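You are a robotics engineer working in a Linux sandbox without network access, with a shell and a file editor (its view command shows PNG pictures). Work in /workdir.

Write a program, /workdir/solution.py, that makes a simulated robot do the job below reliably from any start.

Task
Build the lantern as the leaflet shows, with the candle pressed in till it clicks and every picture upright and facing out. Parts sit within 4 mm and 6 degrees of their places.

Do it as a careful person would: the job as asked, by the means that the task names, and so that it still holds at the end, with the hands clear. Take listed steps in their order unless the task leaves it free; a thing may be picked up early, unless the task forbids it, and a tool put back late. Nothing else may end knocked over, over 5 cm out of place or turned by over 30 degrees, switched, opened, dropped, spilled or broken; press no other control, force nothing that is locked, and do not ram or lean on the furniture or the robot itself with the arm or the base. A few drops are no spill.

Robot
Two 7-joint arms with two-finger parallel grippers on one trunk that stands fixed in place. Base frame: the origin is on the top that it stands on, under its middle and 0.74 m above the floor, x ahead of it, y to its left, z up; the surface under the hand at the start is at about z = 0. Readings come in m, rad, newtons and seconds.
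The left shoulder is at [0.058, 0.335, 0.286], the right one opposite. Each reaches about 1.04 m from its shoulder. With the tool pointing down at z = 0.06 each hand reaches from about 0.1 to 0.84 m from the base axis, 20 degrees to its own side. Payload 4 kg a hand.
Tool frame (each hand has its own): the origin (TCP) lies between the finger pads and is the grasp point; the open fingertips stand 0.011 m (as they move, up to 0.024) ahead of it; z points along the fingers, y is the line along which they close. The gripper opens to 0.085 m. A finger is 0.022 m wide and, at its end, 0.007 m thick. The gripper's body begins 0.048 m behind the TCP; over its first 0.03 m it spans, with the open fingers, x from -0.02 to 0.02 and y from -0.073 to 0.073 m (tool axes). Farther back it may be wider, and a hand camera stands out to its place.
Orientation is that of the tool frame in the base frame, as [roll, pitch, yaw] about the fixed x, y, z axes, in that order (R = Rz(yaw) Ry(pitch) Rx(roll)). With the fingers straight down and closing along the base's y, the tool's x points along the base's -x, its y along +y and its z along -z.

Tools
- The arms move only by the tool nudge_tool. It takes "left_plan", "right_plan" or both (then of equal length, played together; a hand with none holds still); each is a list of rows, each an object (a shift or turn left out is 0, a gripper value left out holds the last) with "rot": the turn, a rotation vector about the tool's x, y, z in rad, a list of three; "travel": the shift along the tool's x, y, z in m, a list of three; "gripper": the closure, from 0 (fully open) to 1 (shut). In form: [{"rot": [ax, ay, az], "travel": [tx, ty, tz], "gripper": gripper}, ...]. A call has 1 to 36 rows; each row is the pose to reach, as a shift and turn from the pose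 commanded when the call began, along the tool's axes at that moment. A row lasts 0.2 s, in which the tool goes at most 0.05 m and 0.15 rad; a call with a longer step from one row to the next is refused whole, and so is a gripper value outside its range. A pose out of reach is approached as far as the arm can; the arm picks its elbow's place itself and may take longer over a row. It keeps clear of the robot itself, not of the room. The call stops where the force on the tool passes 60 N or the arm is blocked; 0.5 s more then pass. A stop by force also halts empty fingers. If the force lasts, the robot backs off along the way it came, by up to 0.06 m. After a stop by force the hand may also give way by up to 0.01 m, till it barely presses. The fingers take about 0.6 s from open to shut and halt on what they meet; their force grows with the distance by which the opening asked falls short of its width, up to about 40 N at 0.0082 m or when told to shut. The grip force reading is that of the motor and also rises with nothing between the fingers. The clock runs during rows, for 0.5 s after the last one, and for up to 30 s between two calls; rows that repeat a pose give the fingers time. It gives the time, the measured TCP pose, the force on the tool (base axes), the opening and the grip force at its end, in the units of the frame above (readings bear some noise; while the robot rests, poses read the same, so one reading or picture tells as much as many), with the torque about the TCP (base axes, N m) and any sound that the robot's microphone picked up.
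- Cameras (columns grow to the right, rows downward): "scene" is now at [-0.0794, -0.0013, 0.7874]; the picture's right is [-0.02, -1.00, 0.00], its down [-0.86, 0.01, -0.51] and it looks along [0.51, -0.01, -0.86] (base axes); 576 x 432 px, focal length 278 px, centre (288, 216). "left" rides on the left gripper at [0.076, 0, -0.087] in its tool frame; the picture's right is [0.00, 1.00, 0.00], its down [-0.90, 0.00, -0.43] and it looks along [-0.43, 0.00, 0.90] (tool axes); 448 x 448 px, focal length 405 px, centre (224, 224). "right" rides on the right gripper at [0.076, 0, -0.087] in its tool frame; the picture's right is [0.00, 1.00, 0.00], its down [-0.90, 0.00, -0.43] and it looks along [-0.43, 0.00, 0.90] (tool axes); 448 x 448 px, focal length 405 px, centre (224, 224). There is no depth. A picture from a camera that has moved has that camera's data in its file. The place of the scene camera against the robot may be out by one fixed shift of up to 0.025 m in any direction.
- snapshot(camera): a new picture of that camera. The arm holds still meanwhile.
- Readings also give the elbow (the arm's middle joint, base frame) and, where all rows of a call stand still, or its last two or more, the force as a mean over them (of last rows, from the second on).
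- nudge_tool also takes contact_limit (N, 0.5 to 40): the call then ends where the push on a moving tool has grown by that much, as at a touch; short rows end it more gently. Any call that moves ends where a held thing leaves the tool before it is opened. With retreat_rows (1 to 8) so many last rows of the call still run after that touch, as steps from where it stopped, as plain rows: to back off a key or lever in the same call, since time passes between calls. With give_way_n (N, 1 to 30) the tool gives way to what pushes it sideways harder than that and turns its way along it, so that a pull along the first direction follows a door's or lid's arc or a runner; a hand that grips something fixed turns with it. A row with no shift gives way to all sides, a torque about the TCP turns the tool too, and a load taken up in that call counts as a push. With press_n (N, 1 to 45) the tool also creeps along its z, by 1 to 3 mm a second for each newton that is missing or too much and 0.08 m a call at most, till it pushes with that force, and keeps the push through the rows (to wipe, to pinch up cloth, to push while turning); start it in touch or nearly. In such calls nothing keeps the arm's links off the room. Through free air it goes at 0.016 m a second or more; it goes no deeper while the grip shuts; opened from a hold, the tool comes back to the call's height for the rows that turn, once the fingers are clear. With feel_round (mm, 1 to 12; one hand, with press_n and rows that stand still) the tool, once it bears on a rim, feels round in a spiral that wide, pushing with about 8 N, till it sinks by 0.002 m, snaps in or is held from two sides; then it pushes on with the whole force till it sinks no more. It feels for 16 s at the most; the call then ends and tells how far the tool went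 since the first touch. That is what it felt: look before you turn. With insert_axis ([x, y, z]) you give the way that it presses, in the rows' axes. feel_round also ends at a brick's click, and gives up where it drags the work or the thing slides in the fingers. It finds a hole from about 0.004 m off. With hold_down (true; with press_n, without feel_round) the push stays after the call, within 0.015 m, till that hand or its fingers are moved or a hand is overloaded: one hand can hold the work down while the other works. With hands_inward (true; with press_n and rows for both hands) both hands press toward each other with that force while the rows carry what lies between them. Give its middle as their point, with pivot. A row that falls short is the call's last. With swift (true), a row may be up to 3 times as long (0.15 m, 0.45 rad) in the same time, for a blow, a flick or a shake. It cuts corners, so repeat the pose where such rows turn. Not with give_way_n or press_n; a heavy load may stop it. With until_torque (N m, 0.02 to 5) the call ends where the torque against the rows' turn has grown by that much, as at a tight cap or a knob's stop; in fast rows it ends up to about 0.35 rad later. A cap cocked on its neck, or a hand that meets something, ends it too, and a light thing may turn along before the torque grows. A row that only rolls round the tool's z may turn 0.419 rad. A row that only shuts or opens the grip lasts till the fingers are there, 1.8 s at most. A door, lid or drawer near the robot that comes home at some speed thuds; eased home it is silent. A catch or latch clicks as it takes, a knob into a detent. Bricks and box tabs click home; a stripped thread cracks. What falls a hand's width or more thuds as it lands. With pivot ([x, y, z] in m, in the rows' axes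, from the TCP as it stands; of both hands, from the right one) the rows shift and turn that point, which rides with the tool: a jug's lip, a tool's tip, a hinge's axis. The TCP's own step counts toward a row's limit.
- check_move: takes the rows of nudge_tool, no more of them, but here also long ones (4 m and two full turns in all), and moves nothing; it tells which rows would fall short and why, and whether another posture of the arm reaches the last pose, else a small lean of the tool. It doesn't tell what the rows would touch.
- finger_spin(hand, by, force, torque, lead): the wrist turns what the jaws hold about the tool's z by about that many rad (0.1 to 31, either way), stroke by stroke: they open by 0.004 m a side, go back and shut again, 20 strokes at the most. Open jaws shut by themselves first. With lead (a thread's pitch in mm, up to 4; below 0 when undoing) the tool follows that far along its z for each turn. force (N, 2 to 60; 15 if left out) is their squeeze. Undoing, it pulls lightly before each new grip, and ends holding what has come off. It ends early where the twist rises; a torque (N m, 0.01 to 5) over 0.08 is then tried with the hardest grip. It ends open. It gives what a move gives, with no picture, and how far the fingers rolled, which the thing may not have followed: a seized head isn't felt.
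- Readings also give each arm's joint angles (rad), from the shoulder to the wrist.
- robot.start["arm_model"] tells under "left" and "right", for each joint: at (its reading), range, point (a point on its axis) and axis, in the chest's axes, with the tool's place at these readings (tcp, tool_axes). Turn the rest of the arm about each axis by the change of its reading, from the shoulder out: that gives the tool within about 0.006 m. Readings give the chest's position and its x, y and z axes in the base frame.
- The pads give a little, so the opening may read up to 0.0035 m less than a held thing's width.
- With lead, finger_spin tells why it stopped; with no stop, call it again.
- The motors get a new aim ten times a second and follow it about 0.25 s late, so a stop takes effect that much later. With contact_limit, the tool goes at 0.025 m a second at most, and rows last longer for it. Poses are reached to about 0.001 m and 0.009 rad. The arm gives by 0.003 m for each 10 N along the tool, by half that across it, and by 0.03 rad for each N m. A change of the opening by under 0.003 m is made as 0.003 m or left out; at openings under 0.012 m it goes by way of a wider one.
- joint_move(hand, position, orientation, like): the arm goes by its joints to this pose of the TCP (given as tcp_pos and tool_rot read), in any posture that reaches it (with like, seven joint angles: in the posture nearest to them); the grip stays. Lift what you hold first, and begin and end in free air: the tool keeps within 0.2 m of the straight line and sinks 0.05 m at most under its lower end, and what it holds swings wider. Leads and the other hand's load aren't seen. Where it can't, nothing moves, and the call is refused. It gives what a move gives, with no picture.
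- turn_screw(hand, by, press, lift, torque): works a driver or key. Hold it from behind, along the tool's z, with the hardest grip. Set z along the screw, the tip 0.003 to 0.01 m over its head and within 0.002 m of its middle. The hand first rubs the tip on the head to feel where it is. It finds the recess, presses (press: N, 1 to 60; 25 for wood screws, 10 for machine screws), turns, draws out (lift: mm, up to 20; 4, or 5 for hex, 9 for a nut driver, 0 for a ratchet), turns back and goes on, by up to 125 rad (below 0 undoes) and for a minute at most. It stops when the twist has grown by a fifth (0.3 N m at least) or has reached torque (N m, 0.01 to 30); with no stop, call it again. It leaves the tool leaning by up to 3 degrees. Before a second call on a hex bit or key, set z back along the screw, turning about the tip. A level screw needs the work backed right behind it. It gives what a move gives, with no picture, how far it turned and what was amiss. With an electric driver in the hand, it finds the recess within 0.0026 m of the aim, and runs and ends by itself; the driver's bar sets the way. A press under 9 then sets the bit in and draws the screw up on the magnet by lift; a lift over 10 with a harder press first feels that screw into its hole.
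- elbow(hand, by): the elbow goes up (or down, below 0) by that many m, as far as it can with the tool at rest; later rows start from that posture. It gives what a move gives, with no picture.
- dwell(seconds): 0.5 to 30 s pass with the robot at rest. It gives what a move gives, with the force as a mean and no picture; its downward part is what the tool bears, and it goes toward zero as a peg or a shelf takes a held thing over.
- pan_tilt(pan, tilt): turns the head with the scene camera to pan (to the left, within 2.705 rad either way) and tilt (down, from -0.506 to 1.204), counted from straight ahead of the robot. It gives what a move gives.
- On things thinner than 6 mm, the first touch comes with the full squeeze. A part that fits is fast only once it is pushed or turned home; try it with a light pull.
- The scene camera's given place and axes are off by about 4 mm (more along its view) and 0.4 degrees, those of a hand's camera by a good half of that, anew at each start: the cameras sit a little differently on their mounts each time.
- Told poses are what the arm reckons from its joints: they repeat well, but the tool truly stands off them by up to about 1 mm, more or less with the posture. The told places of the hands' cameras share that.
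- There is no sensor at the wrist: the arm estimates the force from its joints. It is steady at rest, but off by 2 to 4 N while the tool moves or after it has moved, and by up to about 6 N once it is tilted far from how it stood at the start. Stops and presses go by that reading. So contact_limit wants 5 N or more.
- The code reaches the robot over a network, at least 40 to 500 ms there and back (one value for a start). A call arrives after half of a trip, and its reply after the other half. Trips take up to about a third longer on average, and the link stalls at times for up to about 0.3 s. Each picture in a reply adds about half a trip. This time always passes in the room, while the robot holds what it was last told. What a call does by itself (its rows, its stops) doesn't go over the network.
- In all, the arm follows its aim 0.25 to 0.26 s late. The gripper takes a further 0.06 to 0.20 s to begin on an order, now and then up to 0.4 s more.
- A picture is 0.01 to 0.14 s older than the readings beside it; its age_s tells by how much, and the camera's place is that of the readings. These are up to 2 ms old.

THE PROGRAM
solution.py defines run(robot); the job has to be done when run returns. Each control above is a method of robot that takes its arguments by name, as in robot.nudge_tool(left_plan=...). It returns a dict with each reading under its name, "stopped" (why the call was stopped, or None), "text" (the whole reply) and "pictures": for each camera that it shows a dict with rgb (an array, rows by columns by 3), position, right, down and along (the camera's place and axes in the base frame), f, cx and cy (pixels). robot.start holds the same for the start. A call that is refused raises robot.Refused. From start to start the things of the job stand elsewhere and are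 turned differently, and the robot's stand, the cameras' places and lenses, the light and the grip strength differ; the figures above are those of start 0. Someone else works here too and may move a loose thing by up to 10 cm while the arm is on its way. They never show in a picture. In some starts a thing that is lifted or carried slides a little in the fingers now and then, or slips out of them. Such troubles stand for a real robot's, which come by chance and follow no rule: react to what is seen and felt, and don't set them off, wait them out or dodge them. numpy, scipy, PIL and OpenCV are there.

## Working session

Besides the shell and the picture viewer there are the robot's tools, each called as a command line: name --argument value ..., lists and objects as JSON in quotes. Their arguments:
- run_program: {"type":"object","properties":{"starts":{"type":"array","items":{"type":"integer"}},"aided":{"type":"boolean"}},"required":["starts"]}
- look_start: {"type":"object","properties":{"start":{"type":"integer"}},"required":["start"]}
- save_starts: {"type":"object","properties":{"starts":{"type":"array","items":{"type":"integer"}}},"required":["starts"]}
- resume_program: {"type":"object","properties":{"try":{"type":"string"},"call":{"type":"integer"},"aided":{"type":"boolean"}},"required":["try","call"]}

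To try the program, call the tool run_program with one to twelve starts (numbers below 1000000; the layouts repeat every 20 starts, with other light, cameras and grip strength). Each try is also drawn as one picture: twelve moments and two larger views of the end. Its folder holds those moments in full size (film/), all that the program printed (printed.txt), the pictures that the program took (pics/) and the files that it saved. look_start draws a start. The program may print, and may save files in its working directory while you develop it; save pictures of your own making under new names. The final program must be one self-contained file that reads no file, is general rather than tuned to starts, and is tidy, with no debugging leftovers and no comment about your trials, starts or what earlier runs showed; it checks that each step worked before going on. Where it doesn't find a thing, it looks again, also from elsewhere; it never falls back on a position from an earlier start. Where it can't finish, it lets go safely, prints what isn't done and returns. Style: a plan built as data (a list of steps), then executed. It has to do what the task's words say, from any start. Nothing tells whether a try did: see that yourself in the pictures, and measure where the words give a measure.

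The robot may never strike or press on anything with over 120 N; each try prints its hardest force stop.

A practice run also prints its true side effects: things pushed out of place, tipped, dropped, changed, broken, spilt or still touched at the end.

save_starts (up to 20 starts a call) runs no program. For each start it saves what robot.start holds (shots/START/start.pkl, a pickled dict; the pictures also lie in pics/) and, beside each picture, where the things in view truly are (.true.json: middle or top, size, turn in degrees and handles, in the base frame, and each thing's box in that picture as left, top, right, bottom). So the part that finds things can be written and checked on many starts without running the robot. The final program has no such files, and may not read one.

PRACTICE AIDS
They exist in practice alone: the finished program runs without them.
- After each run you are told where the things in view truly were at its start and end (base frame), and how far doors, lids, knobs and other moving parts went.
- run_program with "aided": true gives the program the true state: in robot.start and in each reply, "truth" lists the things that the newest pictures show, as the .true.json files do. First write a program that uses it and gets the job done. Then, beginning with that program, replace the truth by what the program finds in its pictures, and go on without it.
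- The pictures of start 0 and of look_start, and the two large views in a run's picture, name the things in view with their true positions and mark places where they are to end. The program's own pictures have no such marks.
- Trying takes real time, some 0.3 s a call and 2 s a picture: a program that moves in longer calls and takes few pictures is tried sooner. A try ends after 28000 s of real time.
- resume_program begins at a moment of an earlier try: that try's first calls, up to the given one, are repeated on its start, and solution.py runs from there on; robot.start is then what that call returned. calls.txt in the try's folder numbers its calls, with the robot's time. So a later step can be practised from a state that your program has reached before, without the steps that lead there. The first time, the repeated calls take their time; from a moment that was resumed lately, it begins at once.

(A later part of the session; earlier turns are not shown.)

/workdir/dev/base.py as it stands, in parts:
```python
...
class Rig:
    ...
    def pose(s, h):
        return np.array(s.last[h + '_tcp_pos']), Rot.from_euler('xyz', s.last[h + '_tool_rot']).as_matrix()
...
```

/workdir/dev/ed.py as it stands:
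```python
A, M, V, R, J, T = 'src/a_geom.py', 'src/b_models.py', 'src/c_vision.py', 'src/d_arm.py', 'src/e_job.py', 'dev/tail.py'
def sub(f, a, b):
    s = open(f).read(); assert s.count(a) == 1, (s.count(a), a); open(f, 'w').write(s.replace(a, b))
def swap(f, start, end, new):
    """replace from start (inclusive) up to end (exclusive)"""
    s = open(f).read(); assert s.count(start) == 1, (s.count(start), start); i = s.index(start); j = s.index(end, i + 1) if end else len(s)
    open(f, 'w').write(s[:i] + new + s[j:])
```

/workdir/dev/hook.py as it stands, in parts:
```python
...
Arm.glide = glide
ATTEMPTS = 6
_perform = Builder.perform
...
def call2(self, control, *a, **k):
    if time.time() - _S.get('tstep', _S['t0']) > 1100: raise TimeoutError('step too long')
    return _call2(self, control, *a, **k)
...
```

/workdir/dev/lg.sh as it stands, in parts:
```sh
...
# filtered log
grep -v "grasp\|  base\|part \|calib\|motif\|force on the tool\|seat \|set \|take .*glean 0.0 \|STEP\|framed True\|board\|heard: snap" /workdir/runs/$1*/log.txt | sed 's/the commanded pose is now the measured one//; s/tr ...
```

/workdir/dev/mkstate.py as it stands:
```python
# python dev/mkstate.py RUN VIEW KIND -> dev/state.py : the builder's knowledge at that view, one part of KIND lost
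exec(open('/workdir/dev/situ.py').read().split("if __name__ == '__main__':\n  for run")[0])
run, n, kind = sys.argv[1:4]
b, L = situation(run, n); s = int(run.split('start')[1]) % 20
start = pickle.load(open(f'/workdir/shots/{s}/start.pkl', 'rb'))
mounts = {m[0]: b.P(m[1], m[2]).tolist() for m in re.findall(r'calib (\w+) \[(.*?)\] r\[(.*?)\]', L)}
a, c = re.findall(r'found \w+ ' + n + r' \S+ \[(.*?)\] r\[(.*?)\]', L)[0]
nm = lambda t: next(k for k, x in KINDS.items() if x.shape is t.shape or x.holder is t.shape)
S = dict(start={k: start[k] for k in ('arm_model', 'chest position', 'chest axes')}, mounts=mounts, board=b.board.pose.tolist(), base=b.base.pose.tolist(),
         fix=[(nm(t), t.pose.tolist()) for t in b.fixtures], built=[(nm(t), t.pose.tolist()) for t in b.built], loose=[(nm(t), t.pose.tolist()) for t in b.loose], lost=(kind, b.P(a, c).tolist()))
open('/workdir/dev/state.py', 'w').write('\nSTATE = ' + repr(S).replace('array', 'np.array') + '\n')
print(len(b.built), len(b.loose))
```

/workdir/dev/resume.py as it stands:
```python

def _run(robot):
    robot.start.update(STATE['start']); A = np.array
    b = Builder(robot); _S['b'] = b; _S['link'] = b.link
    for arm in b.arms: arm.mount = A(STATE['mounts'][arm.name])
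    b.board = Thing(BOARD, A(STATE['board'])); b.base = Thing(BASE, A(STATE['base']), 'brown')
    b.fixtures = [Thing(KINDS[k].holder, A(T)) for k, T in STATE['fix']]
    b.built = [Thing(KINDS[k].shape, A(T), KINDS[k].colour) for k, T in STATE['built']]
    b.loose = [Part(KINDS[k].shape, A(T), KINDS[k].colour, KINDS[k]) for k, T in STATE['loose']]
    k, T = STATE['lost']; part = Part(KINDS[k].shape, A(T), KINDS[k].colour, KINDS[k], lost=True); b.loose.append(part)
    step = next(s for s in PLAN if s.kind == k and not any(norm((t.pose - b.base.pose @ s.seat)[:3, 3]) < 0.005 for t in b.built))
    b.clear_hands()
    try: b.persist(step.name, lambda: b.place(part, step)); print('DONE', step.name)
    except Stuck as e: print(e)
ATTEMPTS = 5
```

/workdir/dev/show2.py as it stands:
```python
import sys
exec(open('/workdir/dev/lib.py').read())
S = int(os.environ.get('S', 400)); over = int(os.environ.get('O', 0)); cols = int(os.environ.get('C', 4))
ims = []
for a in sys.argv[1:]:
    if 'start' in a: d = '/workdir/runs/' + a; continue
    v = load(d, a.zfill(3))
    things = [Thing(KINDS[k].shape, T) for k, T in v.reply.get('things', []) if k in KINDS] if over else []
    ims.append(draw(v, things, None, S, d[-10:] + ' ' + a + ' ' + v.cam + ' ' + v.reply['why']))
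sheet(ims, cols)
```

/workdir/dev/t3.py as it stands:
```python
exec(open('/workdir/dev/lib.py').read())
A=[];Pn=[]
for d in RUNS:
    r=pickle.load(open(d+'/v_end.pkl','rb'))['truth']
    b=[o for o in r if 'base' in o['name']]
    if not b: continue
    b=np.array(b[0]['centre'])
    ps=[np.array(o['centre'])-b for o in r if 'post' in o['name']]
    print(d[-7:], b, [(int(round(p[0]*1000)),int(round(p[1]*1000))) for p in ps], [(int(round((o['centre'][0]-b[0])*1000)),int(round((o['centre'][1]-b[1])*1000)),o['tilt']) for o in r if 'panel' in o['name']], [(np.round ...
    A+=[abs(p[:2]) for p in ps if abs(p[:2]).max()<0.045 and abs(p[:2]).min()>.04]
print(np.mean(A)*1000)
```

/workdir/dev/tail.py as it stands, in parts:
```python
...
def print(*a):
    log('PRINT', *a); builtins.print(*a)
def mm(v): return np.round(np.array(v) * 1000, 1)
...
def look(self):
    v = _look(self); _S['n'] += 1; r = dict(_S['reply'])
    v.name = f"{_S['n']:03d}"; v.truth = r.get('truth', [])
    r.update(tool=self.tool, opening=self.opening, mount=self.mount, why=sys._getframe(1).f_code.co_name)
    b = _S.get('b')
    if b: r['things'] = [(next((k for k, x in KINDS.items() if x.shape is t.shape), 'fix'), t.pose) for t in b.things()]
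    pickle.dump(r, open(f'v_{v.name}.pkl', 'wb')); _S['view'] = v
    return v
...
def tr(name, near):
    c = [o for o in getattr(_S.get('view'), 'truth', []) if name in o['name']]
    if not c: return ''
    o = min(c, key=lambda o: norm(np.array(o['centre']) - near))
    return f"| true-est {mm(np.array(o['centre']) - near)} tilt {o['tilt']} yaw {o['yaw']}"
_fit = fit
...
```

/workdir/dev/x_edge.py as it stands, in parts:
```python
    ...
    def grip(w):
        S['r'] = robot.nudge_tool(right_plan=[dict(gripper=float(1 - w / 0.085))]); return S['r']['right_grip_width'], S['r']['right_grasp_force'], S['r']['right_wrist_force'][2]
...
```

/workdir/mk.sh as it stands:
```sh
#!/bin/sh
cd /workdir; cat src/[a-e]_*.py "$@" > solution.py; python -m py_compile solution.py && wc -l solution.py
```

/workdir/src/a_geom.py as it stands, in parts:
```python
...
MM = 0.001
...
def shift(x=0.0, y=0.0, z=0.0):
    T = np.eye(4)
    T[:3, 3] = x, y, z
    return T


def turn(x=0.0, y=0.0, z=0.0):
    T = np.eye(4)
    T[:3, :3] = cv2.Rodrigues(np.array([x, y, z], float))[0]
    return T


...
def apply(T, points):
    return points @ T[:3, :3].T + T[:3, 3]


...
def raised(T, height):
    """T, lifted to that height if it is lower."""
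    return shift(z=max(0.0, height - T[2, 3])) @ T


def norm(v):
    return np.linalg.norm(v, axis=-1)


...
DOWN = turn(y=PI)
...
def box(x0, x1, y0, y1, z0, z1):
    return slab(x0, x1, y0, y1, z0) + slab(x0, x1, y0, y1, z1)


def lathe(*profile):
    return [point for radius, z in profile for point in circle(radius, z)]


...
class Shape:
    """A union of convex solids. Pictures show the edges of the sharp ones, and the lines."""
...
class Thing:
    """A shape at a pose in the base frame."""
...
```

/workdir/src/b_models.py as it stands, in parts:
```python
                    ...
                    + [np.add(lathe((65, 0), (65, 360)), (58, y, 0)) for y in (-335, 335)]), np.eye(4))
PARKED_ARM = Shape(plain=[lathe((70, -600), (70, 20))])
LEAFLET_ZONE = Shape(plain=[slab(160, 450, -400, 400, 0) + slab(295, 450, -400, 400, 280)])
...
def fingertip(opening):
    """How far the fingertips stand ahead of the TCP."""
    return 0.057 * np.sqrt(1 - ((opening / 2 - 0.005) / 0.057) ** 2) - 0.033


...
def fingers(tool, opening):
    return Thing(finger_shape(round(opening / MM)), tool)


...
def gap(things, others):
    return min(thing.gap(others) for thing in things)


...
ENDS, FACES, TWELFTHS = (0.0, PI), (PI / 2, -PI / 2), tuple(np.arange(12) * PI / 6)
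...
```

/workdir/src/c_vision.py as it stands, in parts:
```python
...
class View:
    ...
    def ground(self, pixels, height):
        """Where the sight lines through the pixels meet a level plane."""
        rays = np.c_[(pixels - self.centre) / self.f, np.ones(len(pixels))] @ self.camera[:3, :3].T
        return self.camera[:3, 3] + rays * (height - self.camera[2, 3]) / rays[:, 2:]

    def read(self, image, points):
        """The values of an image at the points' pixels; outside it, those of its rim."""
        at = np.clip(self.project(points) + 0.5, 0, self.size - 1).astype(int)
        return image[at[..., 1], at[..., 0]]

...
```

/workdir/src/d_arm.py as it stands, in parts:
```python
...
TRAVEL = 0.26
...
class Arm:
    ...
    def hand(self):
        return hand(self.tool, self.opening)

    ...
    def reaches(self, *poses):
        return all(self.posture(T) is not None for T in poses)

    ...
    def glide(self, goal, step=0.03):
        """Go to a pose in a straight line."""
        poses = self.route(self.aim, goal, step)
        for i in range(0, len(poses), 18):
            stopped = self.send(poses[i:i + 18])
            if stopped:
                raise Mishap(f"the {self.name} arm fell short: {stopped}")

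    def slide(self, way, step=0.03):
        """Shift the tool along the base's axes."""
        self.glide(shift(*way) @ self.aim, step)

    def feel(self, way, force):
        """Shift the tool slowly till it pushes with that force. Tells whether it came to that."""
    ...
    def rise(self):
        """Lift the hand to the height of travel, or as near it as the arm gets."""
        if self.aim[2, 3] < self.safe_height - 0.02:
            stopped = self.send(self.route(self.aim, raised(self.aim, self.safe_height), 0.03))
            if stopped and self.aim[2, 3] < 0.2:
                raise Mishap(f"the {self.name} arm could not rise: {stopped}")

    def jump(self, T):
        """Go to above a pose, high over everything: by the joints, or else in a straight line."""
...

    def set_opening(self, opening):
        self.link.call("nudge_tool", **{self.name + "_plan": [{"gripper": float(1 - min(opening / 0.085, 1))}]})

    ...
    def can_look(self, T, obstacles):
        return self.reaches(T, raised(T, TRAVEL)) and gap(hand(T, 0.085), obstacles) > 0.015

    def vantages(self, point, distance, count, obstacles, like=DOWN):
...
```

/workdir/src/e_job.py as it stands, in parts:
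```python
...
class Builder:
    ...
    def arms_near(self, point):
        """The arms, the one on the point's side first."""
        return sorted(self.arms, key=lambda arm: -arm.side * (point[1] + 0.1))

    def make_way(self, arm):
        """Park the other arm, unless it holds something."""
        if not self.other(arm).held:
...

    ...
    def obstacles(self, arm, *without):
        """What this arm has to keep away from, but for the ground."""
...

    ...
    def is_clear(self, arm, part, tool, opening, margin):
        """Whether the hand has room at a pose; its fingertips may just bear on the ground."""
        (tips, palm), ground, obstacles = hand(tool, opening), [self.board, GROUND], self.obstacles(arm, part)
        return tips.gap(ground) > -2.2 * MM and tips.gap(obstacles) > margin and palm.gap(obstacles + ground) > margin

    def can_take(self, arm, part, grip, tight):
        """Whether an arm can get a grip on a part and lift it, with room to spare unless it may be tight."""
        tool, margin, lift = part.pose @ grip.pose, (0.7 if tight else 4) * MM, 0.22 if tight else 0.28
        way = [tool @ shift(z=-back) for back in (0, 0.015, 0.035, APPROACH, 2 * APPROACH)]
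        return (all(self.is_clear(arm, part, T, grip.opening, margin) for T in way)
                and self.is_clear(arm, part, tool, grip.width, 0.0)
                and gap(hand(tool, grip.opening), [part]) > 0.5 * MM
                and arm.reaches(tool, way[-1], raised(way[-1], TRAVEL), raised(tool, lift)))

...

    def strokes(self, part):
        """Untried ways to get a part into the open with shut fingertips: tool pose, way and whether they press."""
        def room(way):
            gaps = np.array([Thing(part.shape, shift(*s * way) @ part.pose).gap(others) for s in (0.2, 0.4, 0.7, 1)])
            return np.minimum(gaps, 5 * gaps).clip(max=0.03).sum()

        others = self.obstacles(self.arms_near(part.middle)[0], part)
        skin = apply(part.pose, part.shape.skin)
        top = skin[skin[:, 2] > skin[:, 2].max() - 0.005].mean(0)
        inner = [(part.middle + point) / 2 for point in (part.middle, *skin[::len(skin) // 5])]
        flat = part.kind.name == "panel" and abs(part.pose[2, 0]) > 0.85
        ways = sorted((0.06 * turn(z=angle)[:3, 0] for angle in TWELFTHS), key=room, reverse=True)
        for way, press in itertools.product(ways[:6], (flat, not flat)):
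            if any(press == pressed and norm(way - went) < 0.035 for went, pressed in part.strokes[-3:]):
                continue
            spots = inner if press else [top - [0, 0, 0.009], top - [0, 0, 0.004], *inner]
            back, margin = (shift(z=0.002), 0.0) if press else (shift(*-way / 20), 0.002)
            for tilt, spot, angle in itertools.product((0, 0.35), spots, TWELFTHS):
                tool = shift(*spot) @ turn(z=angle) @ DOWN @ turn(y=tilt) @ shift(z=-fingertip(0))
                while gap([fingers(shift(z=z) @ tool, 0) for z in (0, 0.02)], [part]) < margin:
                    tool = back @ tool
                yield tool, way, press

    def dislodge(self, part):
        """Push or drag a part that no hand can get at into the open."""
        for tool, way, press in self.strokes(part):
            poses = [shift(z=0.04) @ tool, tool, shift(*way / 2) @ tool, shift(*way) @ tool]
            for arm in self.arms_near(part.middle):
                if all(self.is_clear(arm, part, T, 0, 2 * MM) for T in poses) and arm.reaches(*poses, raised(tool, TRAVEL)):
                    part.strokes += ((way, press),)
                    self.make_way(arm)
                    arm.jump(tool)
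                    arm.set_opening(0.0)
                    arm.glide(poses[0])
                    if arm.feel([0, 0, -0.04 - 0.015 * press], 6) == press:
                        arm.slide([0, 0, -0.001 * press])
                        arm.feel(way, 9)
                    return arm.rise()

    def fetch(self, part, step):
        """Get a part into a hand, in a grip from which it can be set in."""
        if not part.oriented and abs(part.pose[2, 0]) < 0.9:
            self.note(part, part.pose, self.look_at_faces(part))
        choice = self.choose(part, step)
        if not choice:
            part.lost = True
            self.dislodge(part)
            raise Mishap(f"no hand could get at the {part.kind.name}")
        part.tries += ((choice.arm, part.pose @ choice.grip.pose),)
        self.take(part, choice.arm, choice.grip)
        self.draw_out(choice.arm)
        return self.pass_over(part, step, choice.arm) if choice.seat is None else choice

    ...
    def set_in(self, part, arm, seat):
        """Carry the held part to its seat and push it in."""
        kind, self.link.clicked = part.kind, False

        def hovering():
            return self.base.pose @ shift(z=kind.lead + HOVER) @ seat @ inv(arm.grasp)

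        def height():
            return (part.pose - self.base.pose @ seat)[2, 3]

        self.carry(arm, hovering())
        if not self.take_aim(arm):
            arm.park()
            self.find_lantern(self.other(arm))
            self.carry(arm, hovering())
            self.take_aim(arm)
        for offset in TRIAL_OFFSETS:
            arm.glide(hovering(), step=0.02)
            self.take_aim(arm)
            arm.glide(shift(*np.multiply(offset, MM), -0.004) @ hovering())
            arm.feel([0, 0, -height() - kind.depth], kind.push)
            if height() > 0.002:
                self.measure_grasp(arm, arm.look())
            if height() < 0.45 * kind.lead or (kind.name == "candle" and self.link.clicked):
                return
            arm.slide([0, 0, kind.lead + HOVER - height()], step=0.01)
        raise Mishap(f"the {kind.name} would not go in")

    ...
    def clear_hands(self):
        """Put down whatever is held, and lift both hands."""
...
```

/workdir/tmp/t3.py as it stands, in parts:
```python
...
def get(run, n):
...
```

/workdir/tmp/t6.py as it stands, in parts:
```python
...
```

```bash
cd /workdir; sed 's/the commanded pose is now the measured one//; s/true-est/t-e/; s/  */ /g' runs/024_start27/log.txt | grep -v "  base\| base " | cut -c1-190
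```

```text
 539.6 polish 006 3 0.72 [ 0.6 -1.2 0.3] r[-0.001 0.003 0.003]
 539.6 polish 006 3 0.72 [ 0.3 -1.5 0.1] r[-0.001 0.001 0.001]
 539.6 motif [0. 0.09 0. 0.08]
 539.6 found panel 006 0.74 [ 281.1 -161.9 40.9] r[0.701 1.494 0.964] up [0.98 0.18 0.01] x [-0.15 0.86 -0.49] False | t-e [ 0.7 -0.1 -0.2] tilt 90 yaw 100.0 69
 578.7 motif [0.61 0. 0.17 0. ]
 620.0 nudge_tool stopped in row 7 (left hand): the force on the tool changed by as much as was asked; the commanded pose now li []
 621.8 DISLODGED [array([ 299.9, -580.3, 300.1]), array([ 330.1, -140.2, 266.2])]
 621.8 PRINT left panel: no hand could get at the panel.
 671.4 polish 014 3 0.72 [ 0.5 0.6 -0.6] r[ 0.004 -0.004 -0.004]
 671.4 polish 014 3 0.72 [ 0. -0. 0.] r[-0. -0. -0.]
 671.4 motif [0. 0.14 0. 0.09]
 671.4 found panel 014 0.74 [ 280.4 -163.4 40.6] r[0.666 1.505 0.928] up [0.98 0.18 0. ] x [-0.15 0.84 -0.53] False | t-e [0.3 0.5 0.2] tilt 90 yaw 100.0 68
 709.4 motif [0.51 0. 0.2 0. ]
 742.4 nudge_tool stopped in row 14 (right hand): the force on the tool changed by as much as was asked; the commanded pose now []
 749.0 DISLODGED [array([ 323.6, -215.8, 259.7]), array([379.8, 259.7, 299.8])]
 749.0 PRINT left panel: no hand could get at the panel.
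 795.5 polish 022 3 0.6 [-0.4 0.5 -0.1] r[0.001 0.002 0.003]
 795.5 polish 022 3 0.6 [ 0. -0. 0.1] r[ 0. -0.002 0.001]
 795.5 motif [0.07 0. 0.07 0. ]
 795.5 found panel 022 0.72 [ 366.4 -146.1 41.3] r[ 0.923 -1.33 -0.654] up [-0.98 -0.19 -0.01] x [ 0.15 -0.84 0.52] False | t-e [0.8 0.3 0.1] tilt 90 yaw 101.0 63
 840.8 motif [0. 0.18 0. 0.51]
 887.9 DISLODGED [array([ 323.2, -154.4, 260.6]), array([379.9, 259.4, 299.8])]
 887.9 PRINT left panel: no hand could get at the panel.
 939.5 polish 030 3 0.74 [ 1.2 -0.1 -0.3] r[ 0.001 -0.003 -0.003]
 939.5 polish 030 3 0.74 [-0.1 0. 0. ] r[-0.001 -0.001 0.006]
 939.5 motif [0.18 0. 0.11 0. ]
 939.5 found panel 030 0.82 [ 370.7 -170.1 27. ] r[ 0.38 -1.58 -0.216] up [-0.99 -0.1 -0.05] x [-0.01 -0.37 0.93] False | t-e [2. 0.4 0.2] tilt 88 yaw 97.0 63
 939.5 choose right pass cost 2.37 [10.7 -0. 32. ] r[-2.221 0. 2.221] w 0.075 1
 975.0 PRINT left panel: the fingers missed the panel.
1023.0 polish 037 3 0.73 [ 1. 0. -0.1] r[0. 0.003 0.01 ]
1023.0 polish 037 3 0.74 [ 0.1 -0. 0. ] r[0.001 0.001 0.005]
1023.0 motif [0. 0.18 0. 0.15]
1023.0 found panel 037 0.79 [ 370.8 -172.4 26.5] r[-2.081 -0.474 2.022] up [-1. -0.08 -0.04] x [ 0.01 0.36 -0.93] False | t-e [ 1.1 -0.2 -0.6] tilt 88 yaw 96.0 61
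1023.0 choose right pass cost 2.37 [-10.7 0. 32. ] r[0. 1.571 0. ] w 0.075 3
1059.8 nudge_tool stopped in row 1 (right hand): the held thing left the tool; []
1059.8 take panel right 038 0.85 head -3.06 lean 0.36 glean 1.57 w 0.0744 9.0 [ 371.3 -171.2 26.3] r[-2.072 -0.477 2.03 ] | t-e [ 0.5 -1.3 -0.8] tilt 88 yaw 96.0
1066.4 joint_move stopped (right hand): the held thing left the tool; ['heard: thud']
1066.4 PRINT left panel: the panel slipped out of the right hand.
1066.4 PRINT left panel failed 5 times
1066.4 real 1057
```

```bash
cd /workdir; S=320 C=4 O=0 python dev/show2.py 024_start27 004 006 007 008 012 014 020 022 028 030 031 038
```

```text
(no output)
```

View /workdir/tmp/z.png

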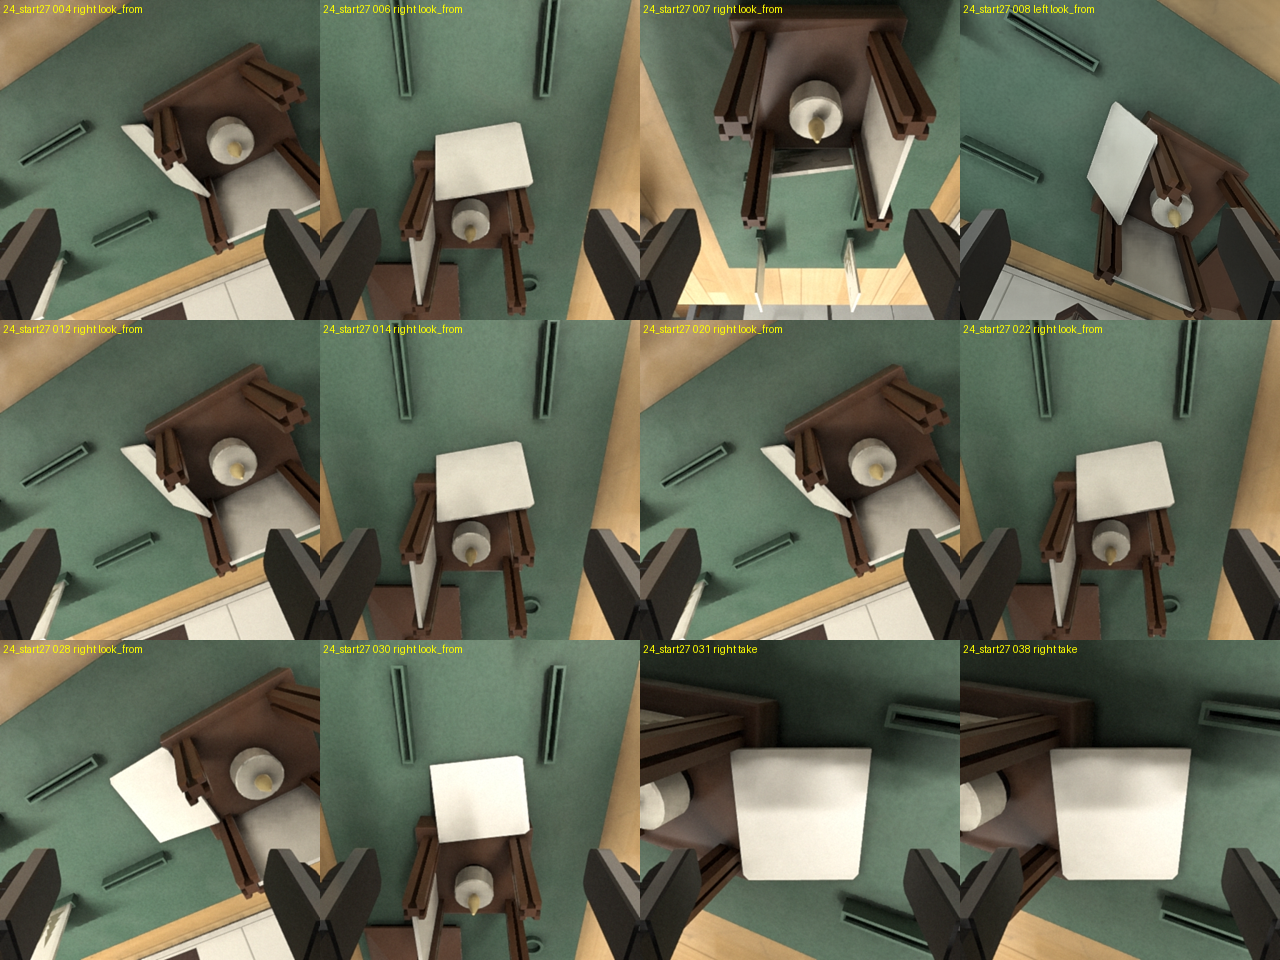

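```bash
cd /workdir; python - <<'EOF'
s = open('dev/resume.py').read()
s = s.replace("def _run(robot):", "def restore(robot):").replace("    b.clear_hands()\n    try:", "    b.clear_hands()\n    return b, part, step\ndef _run(robot):\n    b, part, step = restore(robot)\n    try:")
open('dev/resume.py', 'w').write(s)
EOF
cat > dev/x_push.py <<'EOF'

def _run(robot):
    b, part, step = restore(robot); part.lost = False
    def where(arm):
        t = min([o for o in arm.look().truth if 'panel' in o['name']], key=lambda o: norm(np.array(o['centre']) - part.middle)); return t['centre'], t['tilt'], t['yaw']
    for tool, way, press in b.strokes(part):
        poses = [shift(z=0.04) @ tool, tool, shift(*way / 2) @ tool, shift(*way) @ tool]
        arm = next((arm for arm in b.arms_near(part.middle) if all(b.is_clear(arm, part, T, 0, 2 * MM) for T in poses) and arm.reaches(*poses, raised(tool, TRAVEL))), None)
        if arm: break
    b.make_way(arm); arm.jump(tool); arm.set_opening(0.0); arm.glide(poses[0]); arm.feel([0, 0, -0.04], 6)
    for i in range(12):
        arm.slide(way / 12)
        t = where(arm)
        print(i, b.link.readings[arm.name + '_wrist_force'], mm(apply(arm.tool, np.array([0, 0, fingertip(0)]))), t)
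        if norm(np.array(b.link.readings[arm.name + '_wrist_force'])) > 16: break
EOF
./mk.sh dev/tail.py dev/state.py dev/resume.py dev/x_push.py
```

```text
1669 solution.py
```

resume_program --try "019_start27" --call 243 --aided true

```text
start 27: the program ran to its end; ended at 526 s after 30 calls; force stops 0; side effects: none; picture: runs/025_start27/film.png
truly, at the start (base frame, m): grooved post middle [0.275, 0.175, 0.062], turned -90.0 degrees; grooved post middle [0.275, 0.25, 0.062], turned -90.0 degrees; grooved post middle [0.395, 0.175, 0.062], turned -90.0 degrees; grooved post middle [0.395, 0.25, 0.062], turned -90.0 degrees; picture panel middle [0.266, -0.25, 0.052], turned -90.0 degrees; picture panel middle [0.266, -0.375, 0.052], turned -90.0 degrees; picture panel middle [0.396, -0.25, 0.052], turned -90.0 degrees; picture panel middle [0.396, -0.375, 0.052], turned -90.0 degrees; lantern roof middle [0.415, 0.07, 0.042], turned -90.0 degrees; electric candle middle [0.26, 0.05, 0.035], turned -90.0 degrees; lantern leaflet middle [0.635, -0.18, 0.133], turned -90.0 degrees; lantern base middle [0.335, -0.09, 0.025], turned -90.0 degrees; lantern kit board middle [0.345, -0.09, 0.013], turned -90.0 degrees
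truly, at the end (base frame, m): grooved post middle [0.377, -0.132, 0.07], turned 90.0 degrees; grooved post middle [0.293, -0.048, 0.07], turned -179.0 degrees; grooved post middle [0.293, -0.132, 0.07], turned -90.0 degrees; grooved post middle [0.377, -0.048, 0.07], turned -180.0 degrees; picture panel middle [0.336, -0.213, 0.01], turned -80.0 degrees; picture panel middle [0.267, -0.375, 0.052], turned -90.0 degrees; picture panel middle [0.377, -0.089, 0.078], turned 90.0 degrees; picture panel middle [0.397, -0.375, 0.052], turned -90.0 degrees; lantern roof middle [0.415, 0.07, 0.042], turned -90.0 degrees; electric candle middle [0.335, -0.09, 0.061], turned -45.0 degrees; lantern base middle [0.335, -0.09, 0.025], turned -90.0 degrees; lantern kit board middle [0.345, -0.09, 0.013], turned -90.0 degrees; lantern leaflet middle [0.635, -0.18, 0.133], turned -90.0 degrees
0 [-0.4, 1.5, 0.4] [ 320.5 -125.9   69.5] ([0.326, -0.156, 0.043], 90, 100.0)
1 [-0.7, 1.5, 0.5] [ 320.5 -131.    69.9] ([0.326, -0.159, 0.044], 90, 100.0)
2 [0.2, 1.7, 0.7] [ 320.3 -135.6   69.1] ([0.327, -0.161, 0.044], 90, 100.0)
3 [1.0, 2.3, 0.0] [ 320.7 -141.1   69.8] ([0.327, -0.164, 0.045], 90, 100.0)
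4 [0.4, 2.2, -0.2] [ 321.1 -146.3   70.2] ([0.328, -0.167, 0.045], 90, 100.0)
5 [0.6, 2.6, 0.8] [ 320.7 -150.1   69.6] ([0.328, -0.169, 0.045], 90, 100.0)
6 [-0.2, 2.5, 0.5] [ 320.5 -156.2   69.5] ([0.33, -0.181, 0.045], 90, -80.0)
7 [-1.0, 2.6, -0.4] [ 320.5 -160.8   69.8] ([0.336, -0.213, 0.01], 90, -80.0)
8 [-0.4, 2.2, -0.6] [ 320.7 -165.8   69.8] ([0.336, -0.213, 0.01], 90, -80.0)
9 [0.5, 2.0, 0.2] [ 321.1 -170.9   69.5] ([0.336, -0.213, 0.01], 90, -80.0)
10 [0.7, 1.8, 0.5] [ 320.4 -175.5   69.7] ([0.336, -0.213, 0.01], 90, -80.0)
11 [0.0, 2.8, 0.4] [ 320.7 -180.7   69.8] ([0.336, -0.213, 0.01], 90, -80.0)
```

```bash
cd /workdir; awk '$2>578 && $2<630' runs/024_start27/calls.txt; grep "620.0" runs/024_start27/log.txt; cat > tmp/t7.py <<'EOF'
exec(open('/workdir/tmp/t6.py').read().split("for run, n in")[0])
b, part, step = get('024_start27', '006'); t = time.time()
b.dislodge(part)
print(np.round(apply(part.pose, part.shape.corners[0]) * 1000))
EOF
cp runs/019_start27/log.txt tmp/l27.txt; grep "board\|calib" runs/019_start27/log.txt >> runs/024_start27/log.txt; python tmp/t7.py
```

```text
268 578.7 s nudge_tool
269 578.8 s snapshot
270 608.3 s nudge_tool
271 611.4 s joint_move
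272 612.8 s nudge_tool
273 614.4 s nudge_tool
274 617.2 s nudge_tool
275 617.9 s nudge_tool
276 620.0 s nudge_tool
277 621.8 s nudge_tool
278 625.7 s joint_move
 620.0     nudge_tool stopped in row 7 (left hand): the force on the tool changed by as much as was asked; the commanded pose now li []
   left [ 321. -121.   70.] 0.35 -0.0 [ -0. -60.   0.] False 8
[[ 285. -181.    9.]
 [ 284. -179.    7.]
 [ 277. -143.   73.]
 [ 278. -145.   74.]
 [ 371. -165.    9.]
 [ 371. -163.    8.]
 [ 364. -127.   73.]
 [ 364. -129.   75.]]
```

```bash
cd /workdir; cat > tmp/e.py <<'EOF'
exec(open('dev/ed.py').read())
sub(J, 'abs(part.pose[2, 0]) > 0.85\n', 'abs(part.pose[2, 0]) > 0.97\n')
swap(J, '    def dislodge(', '    def fetch(', '''    def dislodge(self, part):
        """Push or drag a part that no hand can get at into the open."""
        for tool, way, press in self.strokes(part):
            poses = [shift(z=0.04) @ tool, tool, shift(*way / 2) @ tool, shift(*way) @ tool]
            for arm in self.arms_near(part.middle):
                if (all(self.is_clear(arm, part, T, 0, 2 * MM) for T in poses)
                        and arm.reaches(*poses, raised(tool, TRAVEL))):
                    part.strokes += ((way, press),)
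                    self.make_way(arm)
                    return arm.stroke(tool, way, press)

''')
sub(R, '''    def set_opening(self''', '''    def stroke(self, tool, way, press):
        """Lower the shut fingertips to a pose, onto something or beside it, and shift them bit by bit."""
        self.jump(tool)
        self.set_opening(0.0)
        self.glide(shift(z=0.04) @ tool)
        if self.feel([0, 0, -0.04 - 0.015 * press], 6) == press:
            if press:
                self.slide([0, 0, -0.001])
            for _ in range(12):
                if self.feel(way / 12, 9):
                    break
        self.rise()

    def set_opening(self''')
sub(J, '''        """Whether the hand has room at a pose; its fingertips may just bear on the ground."""
''', '''        """Whether the hand has room at a pose; its fingertips may just bear on the ground, if both do alike."""
''')
sub(J, '''        return tips.gap(ground) > -2.2 * MM and tips.gap(obstacles) > margin and palm.gap(obstacles + ground) > margin
''', '''        return (tips.gap(ground) > (-2.2 if abs(tool[2, 1]) < 0.1 else 0.5) * MM
                and tips.gap(obstacles) > margin and palm.gap(obstacles + ground) > margin)
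''')
EOF
python tmp/e.py; python dev/mkstate.py 019_start31 110 panel;  ./mk.sh dev/tail.py dev/state.py dev/resume.py; awk '$2>857 && $2<863' runs/019_start31/calls.txt; grep -n "found panel" runs/019_start31/log.txt | cut -c1-150
```

```text
8 1
1663 solution.py
363 857.7 s dwell
364 859.0 s nudge_tool
365 861.6 s joint_move
96: 495.0 found panel 055 0.88 [ 245.1 -143.3    9.6] r[ 1.971 -0.446  1.973] up [ 0.9  -0.43  0.  ] x [-0.  0.  1.] True | true-est [-0.8  1.3  0.3] 
122: 694.0 found panel 074 0.81 [ 314.6 -232.5   31.8] r[-2.194 -0.352 -1.736] up [ 0.89  0.4  -0.21] x [ 0.23 -0.01  0.97] True | true-est [-0.9  1.1
159:1101.6 found panel 110 0.81 [335.  269.8  22.5] r[ 1.738 -0.402  1.488] up [ 0.68 -0.73  0.01] x [0.26 0.25 0.93] True | true-est [ 0.  -0.5  0.1]
168:1200.7 found panel 116 0.84 [335.  269.7  22.9] r[ 1.742 -0.398  1.481] up [ 0.68 -0.73  0.  ] x [0.27 0.25 0.93] True | true-est [ 0.1 -0.5 -0. ]
177:1299.1 found panel 122 0.82 [335.1 269.7  22.7] r[ 1.742 -0.399  1.483] up [ 0.68 -0.73  0.  ] x [0.26 0.25 0.93] True | true-est [-0.  -0.5  0.2]
186:1395.7 found panel 128 0.83 [335.1 269.9  22.6] r[ 1.742 -0.4    1.484] up [ 0.68 -0.73  0.  ] x [0.26 0.25 0.93] True | true-est [-0.  -0.6  0.2]
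195:1493.9 found panel 134 0.85 [335.1 269.8  22.8] r[ 1.741 -0.398  1.483] up [ 0.68 -0.73  0.  ] x [0.26 0.25 0.93] True | true-est [-0.1 -0.6 -0. ]
```

resume_program --try "019_start31" --call 364 --aided true

```text
start 31: the program ran to its end; ended at 1405 s after 181 calls; force stops 0; side effects: none; picture: runs/026_start31/film.png
truly, at the start (base frame, m): grooved post middle [0.225, 0.225, 0.062], turned -90.0 degrees; grooved post middle [0.225, 0.3, 0.062], turned -90.0 degrees; grooved post middle [0.345, 0.225, 0.062], turned -90.0 degrees; grooved post middle [0.345, 0.3, 0.062], turned -90.0 degrees; picture panel middle [0.216, -0.2, 0.052], turned -90.0 degrees; picture panel middle [0.217, -0.325, 0.052], turned -90.0 degrees; picture panel middle [0.346, -0.2, 0.052], turned -90.0 degrees; picture panel middle [0.347, -0.325, 0.052], turned -90.0 degrees; lantern roof middle [0.365, 0.12, 0.042], turned -90.0 degrees; electric candle middle [0.21, 0.1, 0.035], turned -90.0 degrees; lantern leaflet middle [0.575, -0.04, 0.133], turned -90.0 degrees; lantern base middle [0.285, -0.04, 0.025], turned -90.0 degrees; lantern kit board middle [0.295, -0.04, 0.013], turned -90.0 degrees
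truly, at the end (base frame, m): grooved post middle [0.327, -0.082, 0.07], turned 89.0 degrees; grooved post middle [0.327, 0.002, 0.07], turned -180.0 degrees; grooved post middle [0.243, -0.082, 0.07], turned -90.0 degrees; grooved post middle [0.243, 0.002, 0.07], turned -180.0 degrees; picture panel middle [0.285, 0.002, 0.078], turned -180.0 degrees; picture panel middle [0.243, -0.039, 0.078], turned -90.0 degrees; picture panel middle [0.327, -0.041, 0.078], turned 90.0 degrees; picture panel middle [0.285, -0.082, 0.078], turned 0.0 degrees; lantern roof middle [0.365, 0.12, 0.042], turned -90.0 degrees; electric candle middle [0.285, -0.04, 0.061], turned -45.0 degrees; lantern base middle [0.285, -0.04, 0.025], turned -90.0 degrees; lantern kit board middle [0.295, -0.04, 0.013], turned -90.0 degrees; lantern leaflet middle [0.575, -0.04, 0.133], turned -90.0 degrees
front panel: no hand could get at the panel.
front panel: no hand could get at the panel.
front panel: no hand could get at the panel.
DONE front panel
```

```bash
cd /workdir; sed 's/the commanded pose is now the measured one//; s/true-est/t-e/; s/  */ /g' runs/026_start31/log.txt | grep -v "  base\| base " | cut -c1-190
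```

```text
 907.4 polish 006 3 0.8 [-0.1 0.2 -0.4] r[ 0.001 -0.001 -0.024]
 907.4 polish 006 3 0.8 [-0. 0. -0.] r[ 0. -0. -0.]
 907.4 motif [0. 0.81 0. 0.12]
 907.4 found panel 006 0.8 [335. 269.8 22.6] r[ 1.741 -0.398 1.483] up [ 0.68 -0.73 0. ] x [0.26 0.25 0.93] True | t-e [ 0. -0.6 0.2] tilt 90 yaw -137.0 61
 962.0 DISLODGED [array([ 299.8, -579.6, 300.1]), array([316.4, 200.6, 260.6])]
 962.0 PRINT front panel: no hand could get at the panel.
1009.3 polish 012 3 0.8 [ 0.4 -0. 0.2] r[-0.001 0.001 0.016]
1009.3 polish 012 3 0.8 [ 0. 0. -0.1] r[ 0. -0.001 -0. ]
1009.3 motif [0. 0.82 0. 0.13]
1009.3 found panel 012 0.8 [338.3 271.9 22.5] r[ 1.713 -0.462 1.442] up [ 0.63 -0.78 0. ] x [0.27 0.23 0.94] True | t-e [ 0.9 -0.7 0.4] tilt 90 yaw -141.0 58
1064.0 DISLODGED [array([ 299.8, -579.7, 300.1]), array([360.5, 252.3, 260.5])]
1064.0 PRINT front panel: no hand could get at the panel.
1113.6 polish 018 3 0.74 [ 0.6 -0.1 0.3] r[ 0. -0.005 0.018]
1113.6 polish 018 3 0.74 [-0. -0. -0.] r[-0. 0.001 0.001]
1113.6 motif [0.12 0. 0.82 0. ]
1113.6 found panel 018 0.8 [352.2 284.8 19. ] r[ 1.667 -0.607 1.453] up [ 0.57 -0.82 0.01] x [0.22 0.16 0.96] True | t-e [ 0.8 -0.5 0.8] tilt 90 yaw -146.0 60
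1149.2 nudge_tool stopped in row 12 (left hand): the force on the tool changed by as much as was asked; the commanded pose now l []
1168.0 DISLODGED [array([ 299.8, -579.6, 300.1]), array([326.6, 246.8, 260. ])]
1168.0 PRINT front panel: no hand could get at the panel.
1219.4 polish 024 3 0.74 [-0.2 -0.2 -0. ] r[-0. 0.003 -0.004]
1219.4 polish 024 3 0.74 [0. 0. 0.] r[0. 0. 0.]
1219.4 motif [0. 0.82 0. 0.14]
1219.4 found panel 024 0.8 [304.7 257.8 15.5] r[ 1.309 -0.966 1.863] up [ 0.47 -0.85 0.23] x [-0.29 0.1 0.95] True | t-e [ 0.6 -0.3 0.5] tilt 77 yaw -149.0 59
1219.4 choose right pass cost 2.07 [10.7 -0. 44. ] r[-2.221 0. 2.221] w 0.075 24
1261.8 REFUSED joint_move was refused: it found no way there; nothing moved [0.29093239036840934, 0.2320956616571121, 0.26]
1261.8 REFUSED joint_move was refused: it found no way there; nothing moved [0.29093239036840934, 0.2320956616571121, 0.26]
1280.1 take panel right 025 0.75 head -1.04 lean 0.31 glean 1.57 w 0.0744 17.8 [306.1 257.3 15.2] r[ 1.299 -0.962 1.866] | t-e [-0.6 0.2 0.4] tilt 77 yaw -149.0
1285.0 SHORT right hand out of reach, approached as far as the arm can: row 8 (row 8: the arm would meet the other arm; short by 0.018 m and 0.0 rad)
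1285.0 nudge_tool stopped in row 9 (right hand): the arm was blocked (hand on the other arm); the commanded pose is now the meas []
1285.0 REFUSED joint_move was refused: it found no way there; nothing moved [0.38, -0.17975426373666437, 0.32]
1285.0 REFUSED joint_move was refused: it found no way there; nothing moved [0.38, -0.17975426373666437, 0.32]
1313.7 polish 029 4 0.59 [0.1 1.3 0.6] r[ 0.004 -0.001 -0.006]
1334.0 take panel left 030 0.82 head 0.2 lean 0.85 glean 0.0 w 0.0029 27.4 [ 401. -197. 183.1] r[-0.184 -0.9 -1.282] | t-e [-0.1 -0.6 -1.1] tilt 49 yaw 20.0
1349.5 grasp 031 0.86 foot [ 0.2 0. 62.1] d [0. 0. 0.] [-0. 0. -0.] | t-e [ 0.1 -1. -1.1] tilt 48 yaw 20.0
1361.5 grasp 032 0.82 foot [ 0.2 0. 62.1] d [0. 0. 0.] [-0. 0. -0.] | t-e [ 0.2 0.6 -0. ] tilt 0 yaw -90.0
1363.9 grasp 033 0.82 foot [ 0.2 0. 62.1] d [0. 0. 0.] [-0. 0. -0.] | t-e [-0.2 0.5 0.1] tilt 0 yaw -90.0
1371.7 grasp 034 0.87 foot [ 0.2 -0.4 56. ] d [ 0.1 -0.4 -6. ] [-0.1 -0.1 0.7] | t-e [ 0.1 0.2 -6.1] tilt 0 yaw -90.0
1371.7 set panel head -1.57 off [-0.7 0.1 26.1] F [-0.1, 0.0, -0.1]
1376.9 seat panel 035 [0.82, 0.84, 0.83] -0.1 | t-e [ 1.1 0.2 -26.1] tilt 0 yaw -90.0
1376.9 motif [0. 0. 0. 0.]
1376.9 framed False [0.8, 0.74] [0.004, 0.001]
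1404.0 seat panel 039 [0.86, 0.85, 0.83] 0.6 | t-e [ 1.1 0.2 -26.1] tilt 0 yaw -90.0
1404.0 motif [0.69 0.07 0.04 0.02]
1404.0 framed True [0.72, 0.72] [0.002, 0.003]
1404.0 PRINT DONE front panel
1404.0 real 1272
```

```bash
cd /workdir; cat > tmp/e.py <<'EOF'
exec(open('dev/ed.py').read())
swap(J, '    def strokes(', '    def dislodge(', '''    def strokes(self, part):
        """Untried ways to get a part into the open with shut fingertips: tool pose, way and whether they press."""
        def room(way):
            gaps = np.array([Thing(part.shape, shift(*s * way) @ part.pose).gap(others) for s in (0.2, 0.4, 0.7, 1)])
            return np.minimum(gaps, 5 * gaps).clip(max=0.03).sum()

        others = self.obstacles(self.arms_near(part.middle)[0], part)
        skin = apply(part.pose, part.shape.skin)
        flat = part.kind.name == "panel" and abs(part.pose[2, 0]) > 0.97
        ways = sorted((0.06 * turn(z=angle)[:3, 0] for angle in TWELFTHS), key=room, reverse=True)
        for way, press in itertools.product(ways[:8], (flat, not flat)):
            if any(press == pressed and norm(way - went) < 0.035 for went, pressed in part.strokes[-3:]):
                continue
            if press:
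                spots = [(part.middle + point) / 2 for point in (part.middle, *skin[::len(skin) // 5])]
            else:
                aside = np.abs(np.cross(skin - part.middle, way)[:, 2])
                x, y, z = skin[np.argmin(skin @ way + 2 * aside)]
                spots = [(x, y, max(z - lower, skin[:, 2].min() + MM)) for lower in (0.015, 0.009, 0.004)]
            back, margin = (shift(z=0.002), 0.0) if press else (shift(*-way / 20), 0.002)
            for spot, tilt, angle in itertools.product(spots, (0, 0.35), TWELFTHS):
                tool = shift(*spot) @ turn(z=angle) @ DOWN @ turn(y=tilt) @ shift(z=-fingertip(0))
                while gap([fingers(shift(z=z) @ tool, 0) for z in (0, 0.02)], [part]) < margin:
                    tool = back @ tool
                yield tool, way, press

''')
sub(J, '''            poses = [shift(z=0.04) @ tool, tool, shift(*way / 2) @ tool, shift(*way) @ tool]
            for arm in self.arms_near(part.middle):
                if (all(self.is_clear(arm, part, T, 0, 2 * MM) for T in poses)
                        and arm.reaches(*poses, raised(tool, TRAVEL))):
''', '''            poses = [shift(*s * way) @ T for T in (tool, raised(tool, TRAVEL)) for s in (0, 0.5, 1)]
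            poses.append(shift(z=0.04) @ tool)
            for arm in self.arms_near(part.middle):
                if all(self.is_clear(arm, part, T, 0, 2 * MM) for T in poses) and arm.reaches(*poses):
''')
sub(J, '''        return (all(self.is_clear(arm, part, T, grip.opening, margin) for T in way)
''', '''        high = [raised(way[-1], TRAVEL), raised(tool, lift)]
        return (all(self.is_clear(arm, part, T, grip.opening, margin) for T in way + high)
''')
sub(J, "arm.reaches(tool, way[-1], raised(way[-1], TRAVEL), raised(tool, lift)))", "arm.reaches(tool, way[-1], *high))")
sub(R, '''        return self.reaches(T, raised(T, TRAVEL)) and gap(hand(T, 0.085), obstacles) > 0.015
''', '''        poses = T, raised(T, TRAVEL)
        return self.reaches(*poses) and all(gap(hand(pose, 0.085), obstacles) > 0.015 for pose in poses)
''')
sub(M, "PARKED_ARM = Shape(plain=[lathe((70, -600), (70, 20))])", "PARKED_ARM = Shape(plain=[lathe((85, -600), (85, 30)), box(0, 115, -40, 40, -140, -60)])")
sub(J, "            if height() > 0.002:\n", "            if height() > max(0.0, -kind.depth) + 0.002:\n")
EOF
python tmp/e.py; python tmp/t6.py; python dev/plan.py
```

```text
019_start27 panel [ 324. -154.   41.] [-0.49 -0.87 -0.01] base [334. -90.  25.] NONE 15
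   right [ 326. -122.   64.] 0.0 -0.0 [ -0. -60.   0.] False 1
   right [ 324. -154.   61.] 0.0 -0.0 [ -0. -60.   0.] True 0
   right [ 324. -154.   67.] 0.0 2.1 [-52. -30.   0.] True 3
   right [ 324. -154.   67.] 0.0 2.6 [ 52. -30.   0.] True 6
019_start27 panel [ 324. -159.   36.] [-0.69  0.73  0.01] base [333. -90.  25.] NONE 11
   right [ 324. -159.   50.] 0.0 -0.0 [ -0. -60.   0.] True 3
   right [ 324. -159.   52.] 0.0 2.1 [-52. -30.   0.] True 6
   left [ 324. -159.   48.] 0.35 -2.1 [ 52. -30.   0.] True 15
   left [ 263. -160.   36.] 0.35 -2.1 [60.  0.  0.] False 32
019_start31 panel [365. 238.  23.] [0.93 0.36 0.01] base [285. -39.  25.] NONE 0
   left [337. 190.  31.] 0.0 0.5 [30. 52.  0.] False 3
   left [365. 238.  31.] 0.0 0.5 [30. 52.  0.] True 0
   left [365. 238.  31.] 0.0 0.5 [-52. -30.   0.] True 5
   left [434. 235.   9.] 0.0 0.5 [-60.   0.   0.] False 5
016_start3 panel [ 488. -138.    9.] [ 1.    0.   -0.01] base [ 334. -141.   25.] NONE 3
   right [ 489. -109.   13.] 0.0 -0.5 [-52.  30.   0.] True 3
   left [ 470. -145.   17.] 0.35 0.5 [-52. -30.   0.] True 8
   right [ 488. -138.   11.] 0.0 -0.0 [ 0. 60.  0.] True 11
   right [ 488. -209.    8.] 0.0 -0.5 [ 0. 60.  0.] False 13
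016_start2 candle [ 365. -250.   27.] [ 1.   -0.    0.01] base [284. -41.  25.] NONE 1
   right [ 365. -250.   51.] 0.35 -2.1 [60.  0.  0.] True 5
   right [ 365. -250.   51.] 0.35 -1.0 [ 30. -52.   0.] True 13
   left [ 365. -250.   49.] 0.35 0.5 [30. 52.  0.] True 15
   right [ 356. -261.   46.] 0.0 1.6 [-60.   0.   0.] True 24
016_start1 panel [404. -72.  25.] [ 0.92  0.4  -0.01] base [334.  10.  25.] NONE 0
   left [345. -72.  13.] 0.35 -2.1 [60.  0.  0.] False 1
   left [404. -72.  33.] 0.0 1.6 [60.  0.  0.] True 0
   left [461. -72.   9.] 0.35 -0.0 [-60.   0.   0.] False 2
   left [404. -72.  33.] 0.0 1.6 [-60.   0.   0.] True 0
0.345 -0.04 21 can(0.26,0.10) l 0.00 1.6>2.4 | pos(0.27,0.23) l 0.00 3.1>3.1 | pos(0.39,0.23) l 0.00 3.1>-0.0 | pos(0.27,0.30) l 0.12 3.1>1.6 | pos(0.39,0.30) l 0.00 3.1>1.6 | pan(0.39,-0.20) r 0.03 -1.6>1.6 | pan(0.26,-0.20) r 0.03 -1.6>3.1 | pan(0.39,-0.33) r 0.03 -1.6>-0.0 | pan(0.26,-0.33) r 0.12 -1.6>-1.6 | roo(0.41,0.12) l 0.00 3.1>1.6
0.345 0.01 12 can(0.26,0.15) l 0.00 3.1>2.4 | pos(0.27,0.28) l 0.12 3.1>3.1 | pos(0.39,0.28) l 0.00 3.1>-0.0 | pos(0.27,0.35) l 0.12 3.1>1.6 | pos(0.39,0.35) l 0.00 3.1>1.6 | pan(0.39,-0.15) r 0.03 -1.6>1.6 | pan(0.26,-0.15) r 0.03 -1.6>3.1 | pan(0.39,-0.28) r 0.03 -1.6>-0.0 | pan(0.26,-0.28) r 0.12 -1.6>-1.6 | roo(0.41,0.17) l 0.00 3.1>1.6
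0.345 -0.14 10 can(0.26,0.00) l 0.00 1.6>2.4 | pos(0.27,0.12) l 0.00 3.1>3.1 | pos(0.39,0.12) l 0.00 3.1>-0.0 | pos(0.27,0.20) l 0.00 3.1>1.6 | pos(0.39,0.20) l 0.00 3.1>1.6 | pan(0.39,-0.30) r 0.03 -1.6>1.6 | pan(0.26,-0.30) r 0.25 1.6>0.0 | pan(0.39,-0.43) r 0.03 1.6>-3.1 | pan(0.26,-0.43) r 0.03 -1.6>-1.6 | roo(0.41,0.02) l 0.00 3.1>1.6
0.345 -0.09 8 can(0.26,0.05) l 0.00 1.6>2.4 | pos(0.27,0.18) l 0.00 3.1>3.1 | pos(0.39,0.18) l 0.00 3.1>-0.0 | pos(0.27,0.25) l 0.00 3.1>1.6 | pos(0.39,0.25) l 0.00 3.1>1.6 | pan(0.39,-0.25) r 0.03 -1.6>1.6 | pan(0.26,-0.25) r 0.03 -1.6>3.1 | pan(0.39,-0.38) r 0.03 1.6>-3.1 | pan(0.26,-0.38) r 0.12 1.6>1.6 | roo(0.41,0.07) l 0.00 3.1>1.6
0.295 -0.04 46 can(0.21,0.10) l 0.00 1.6>2.4 | pos(0.22,0.23) l 0.12 3.1>3.1 | pos(0.34,0.23) l 0.00 3.1>-0.0 | pos(0.22,0.30) l 0.25 3.1>1.6 | pos(0.34,0.30) l 0.00 3.1>1.6 | pan(0.34,-0.20) r 0.03 -1.6>1.6 | pan(0.21,-0.20) l 0.03 1.6>-0.0 | pan(0.34,-0.33) r 0.03 -1.6>-0.0 | pan(0.21,-0.33) l 0.12 1.6>1.6 | roo(0.36,0.12) l 0.00 3.1>1.6
```

```bash
cd /workdir; cat > tmp/e.py <<'EOF'
exec(open('dev/ed.py').read())
sub(J, '''                aside = np.abs(np.cross(skin - part.middle, way)[:, 2])
                x, y, z = skin[np.argmin(skin @ way + 2 * aside)]
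                spots = [(x, y, max(z - lower, skin[:, 2].min() + MM)) for lower in (0.015, 0.009, 0.004)]
''', '''                ahead, aside = (skin - part.middle) @ way, np.cross(skin - part.middle, way)[:, 2]
                rears = [skin[np.argmin(ahead + 2 * np.abs(aside - lane * norm(way)))] for lane in (0, 0.012, -0.012)]
                spots = [(x, y, max(z - lower, skin[:, 2].min() + MM))
                         for x, y, z in rears for lower in (0.015, 0.009, 0.004)]
''')
EOF
python tmp/e.py; cat > dev/cfg.py <<'EOF'
SEED = 1
STEPS = 10
DROPS = dict(candle=0.5, post=0.1, panel=0.35, roof=0.2)
EOF
sed -i 's/^ATTEMPTS = 6/ATTEMPTS = 8/; s/> 1100: raise/> 1700: raise/' dev/hook.py; ./mk.sh dev/tail.py dev/cfg.py dev/hook.py
```

```text
1690 solution.py
```

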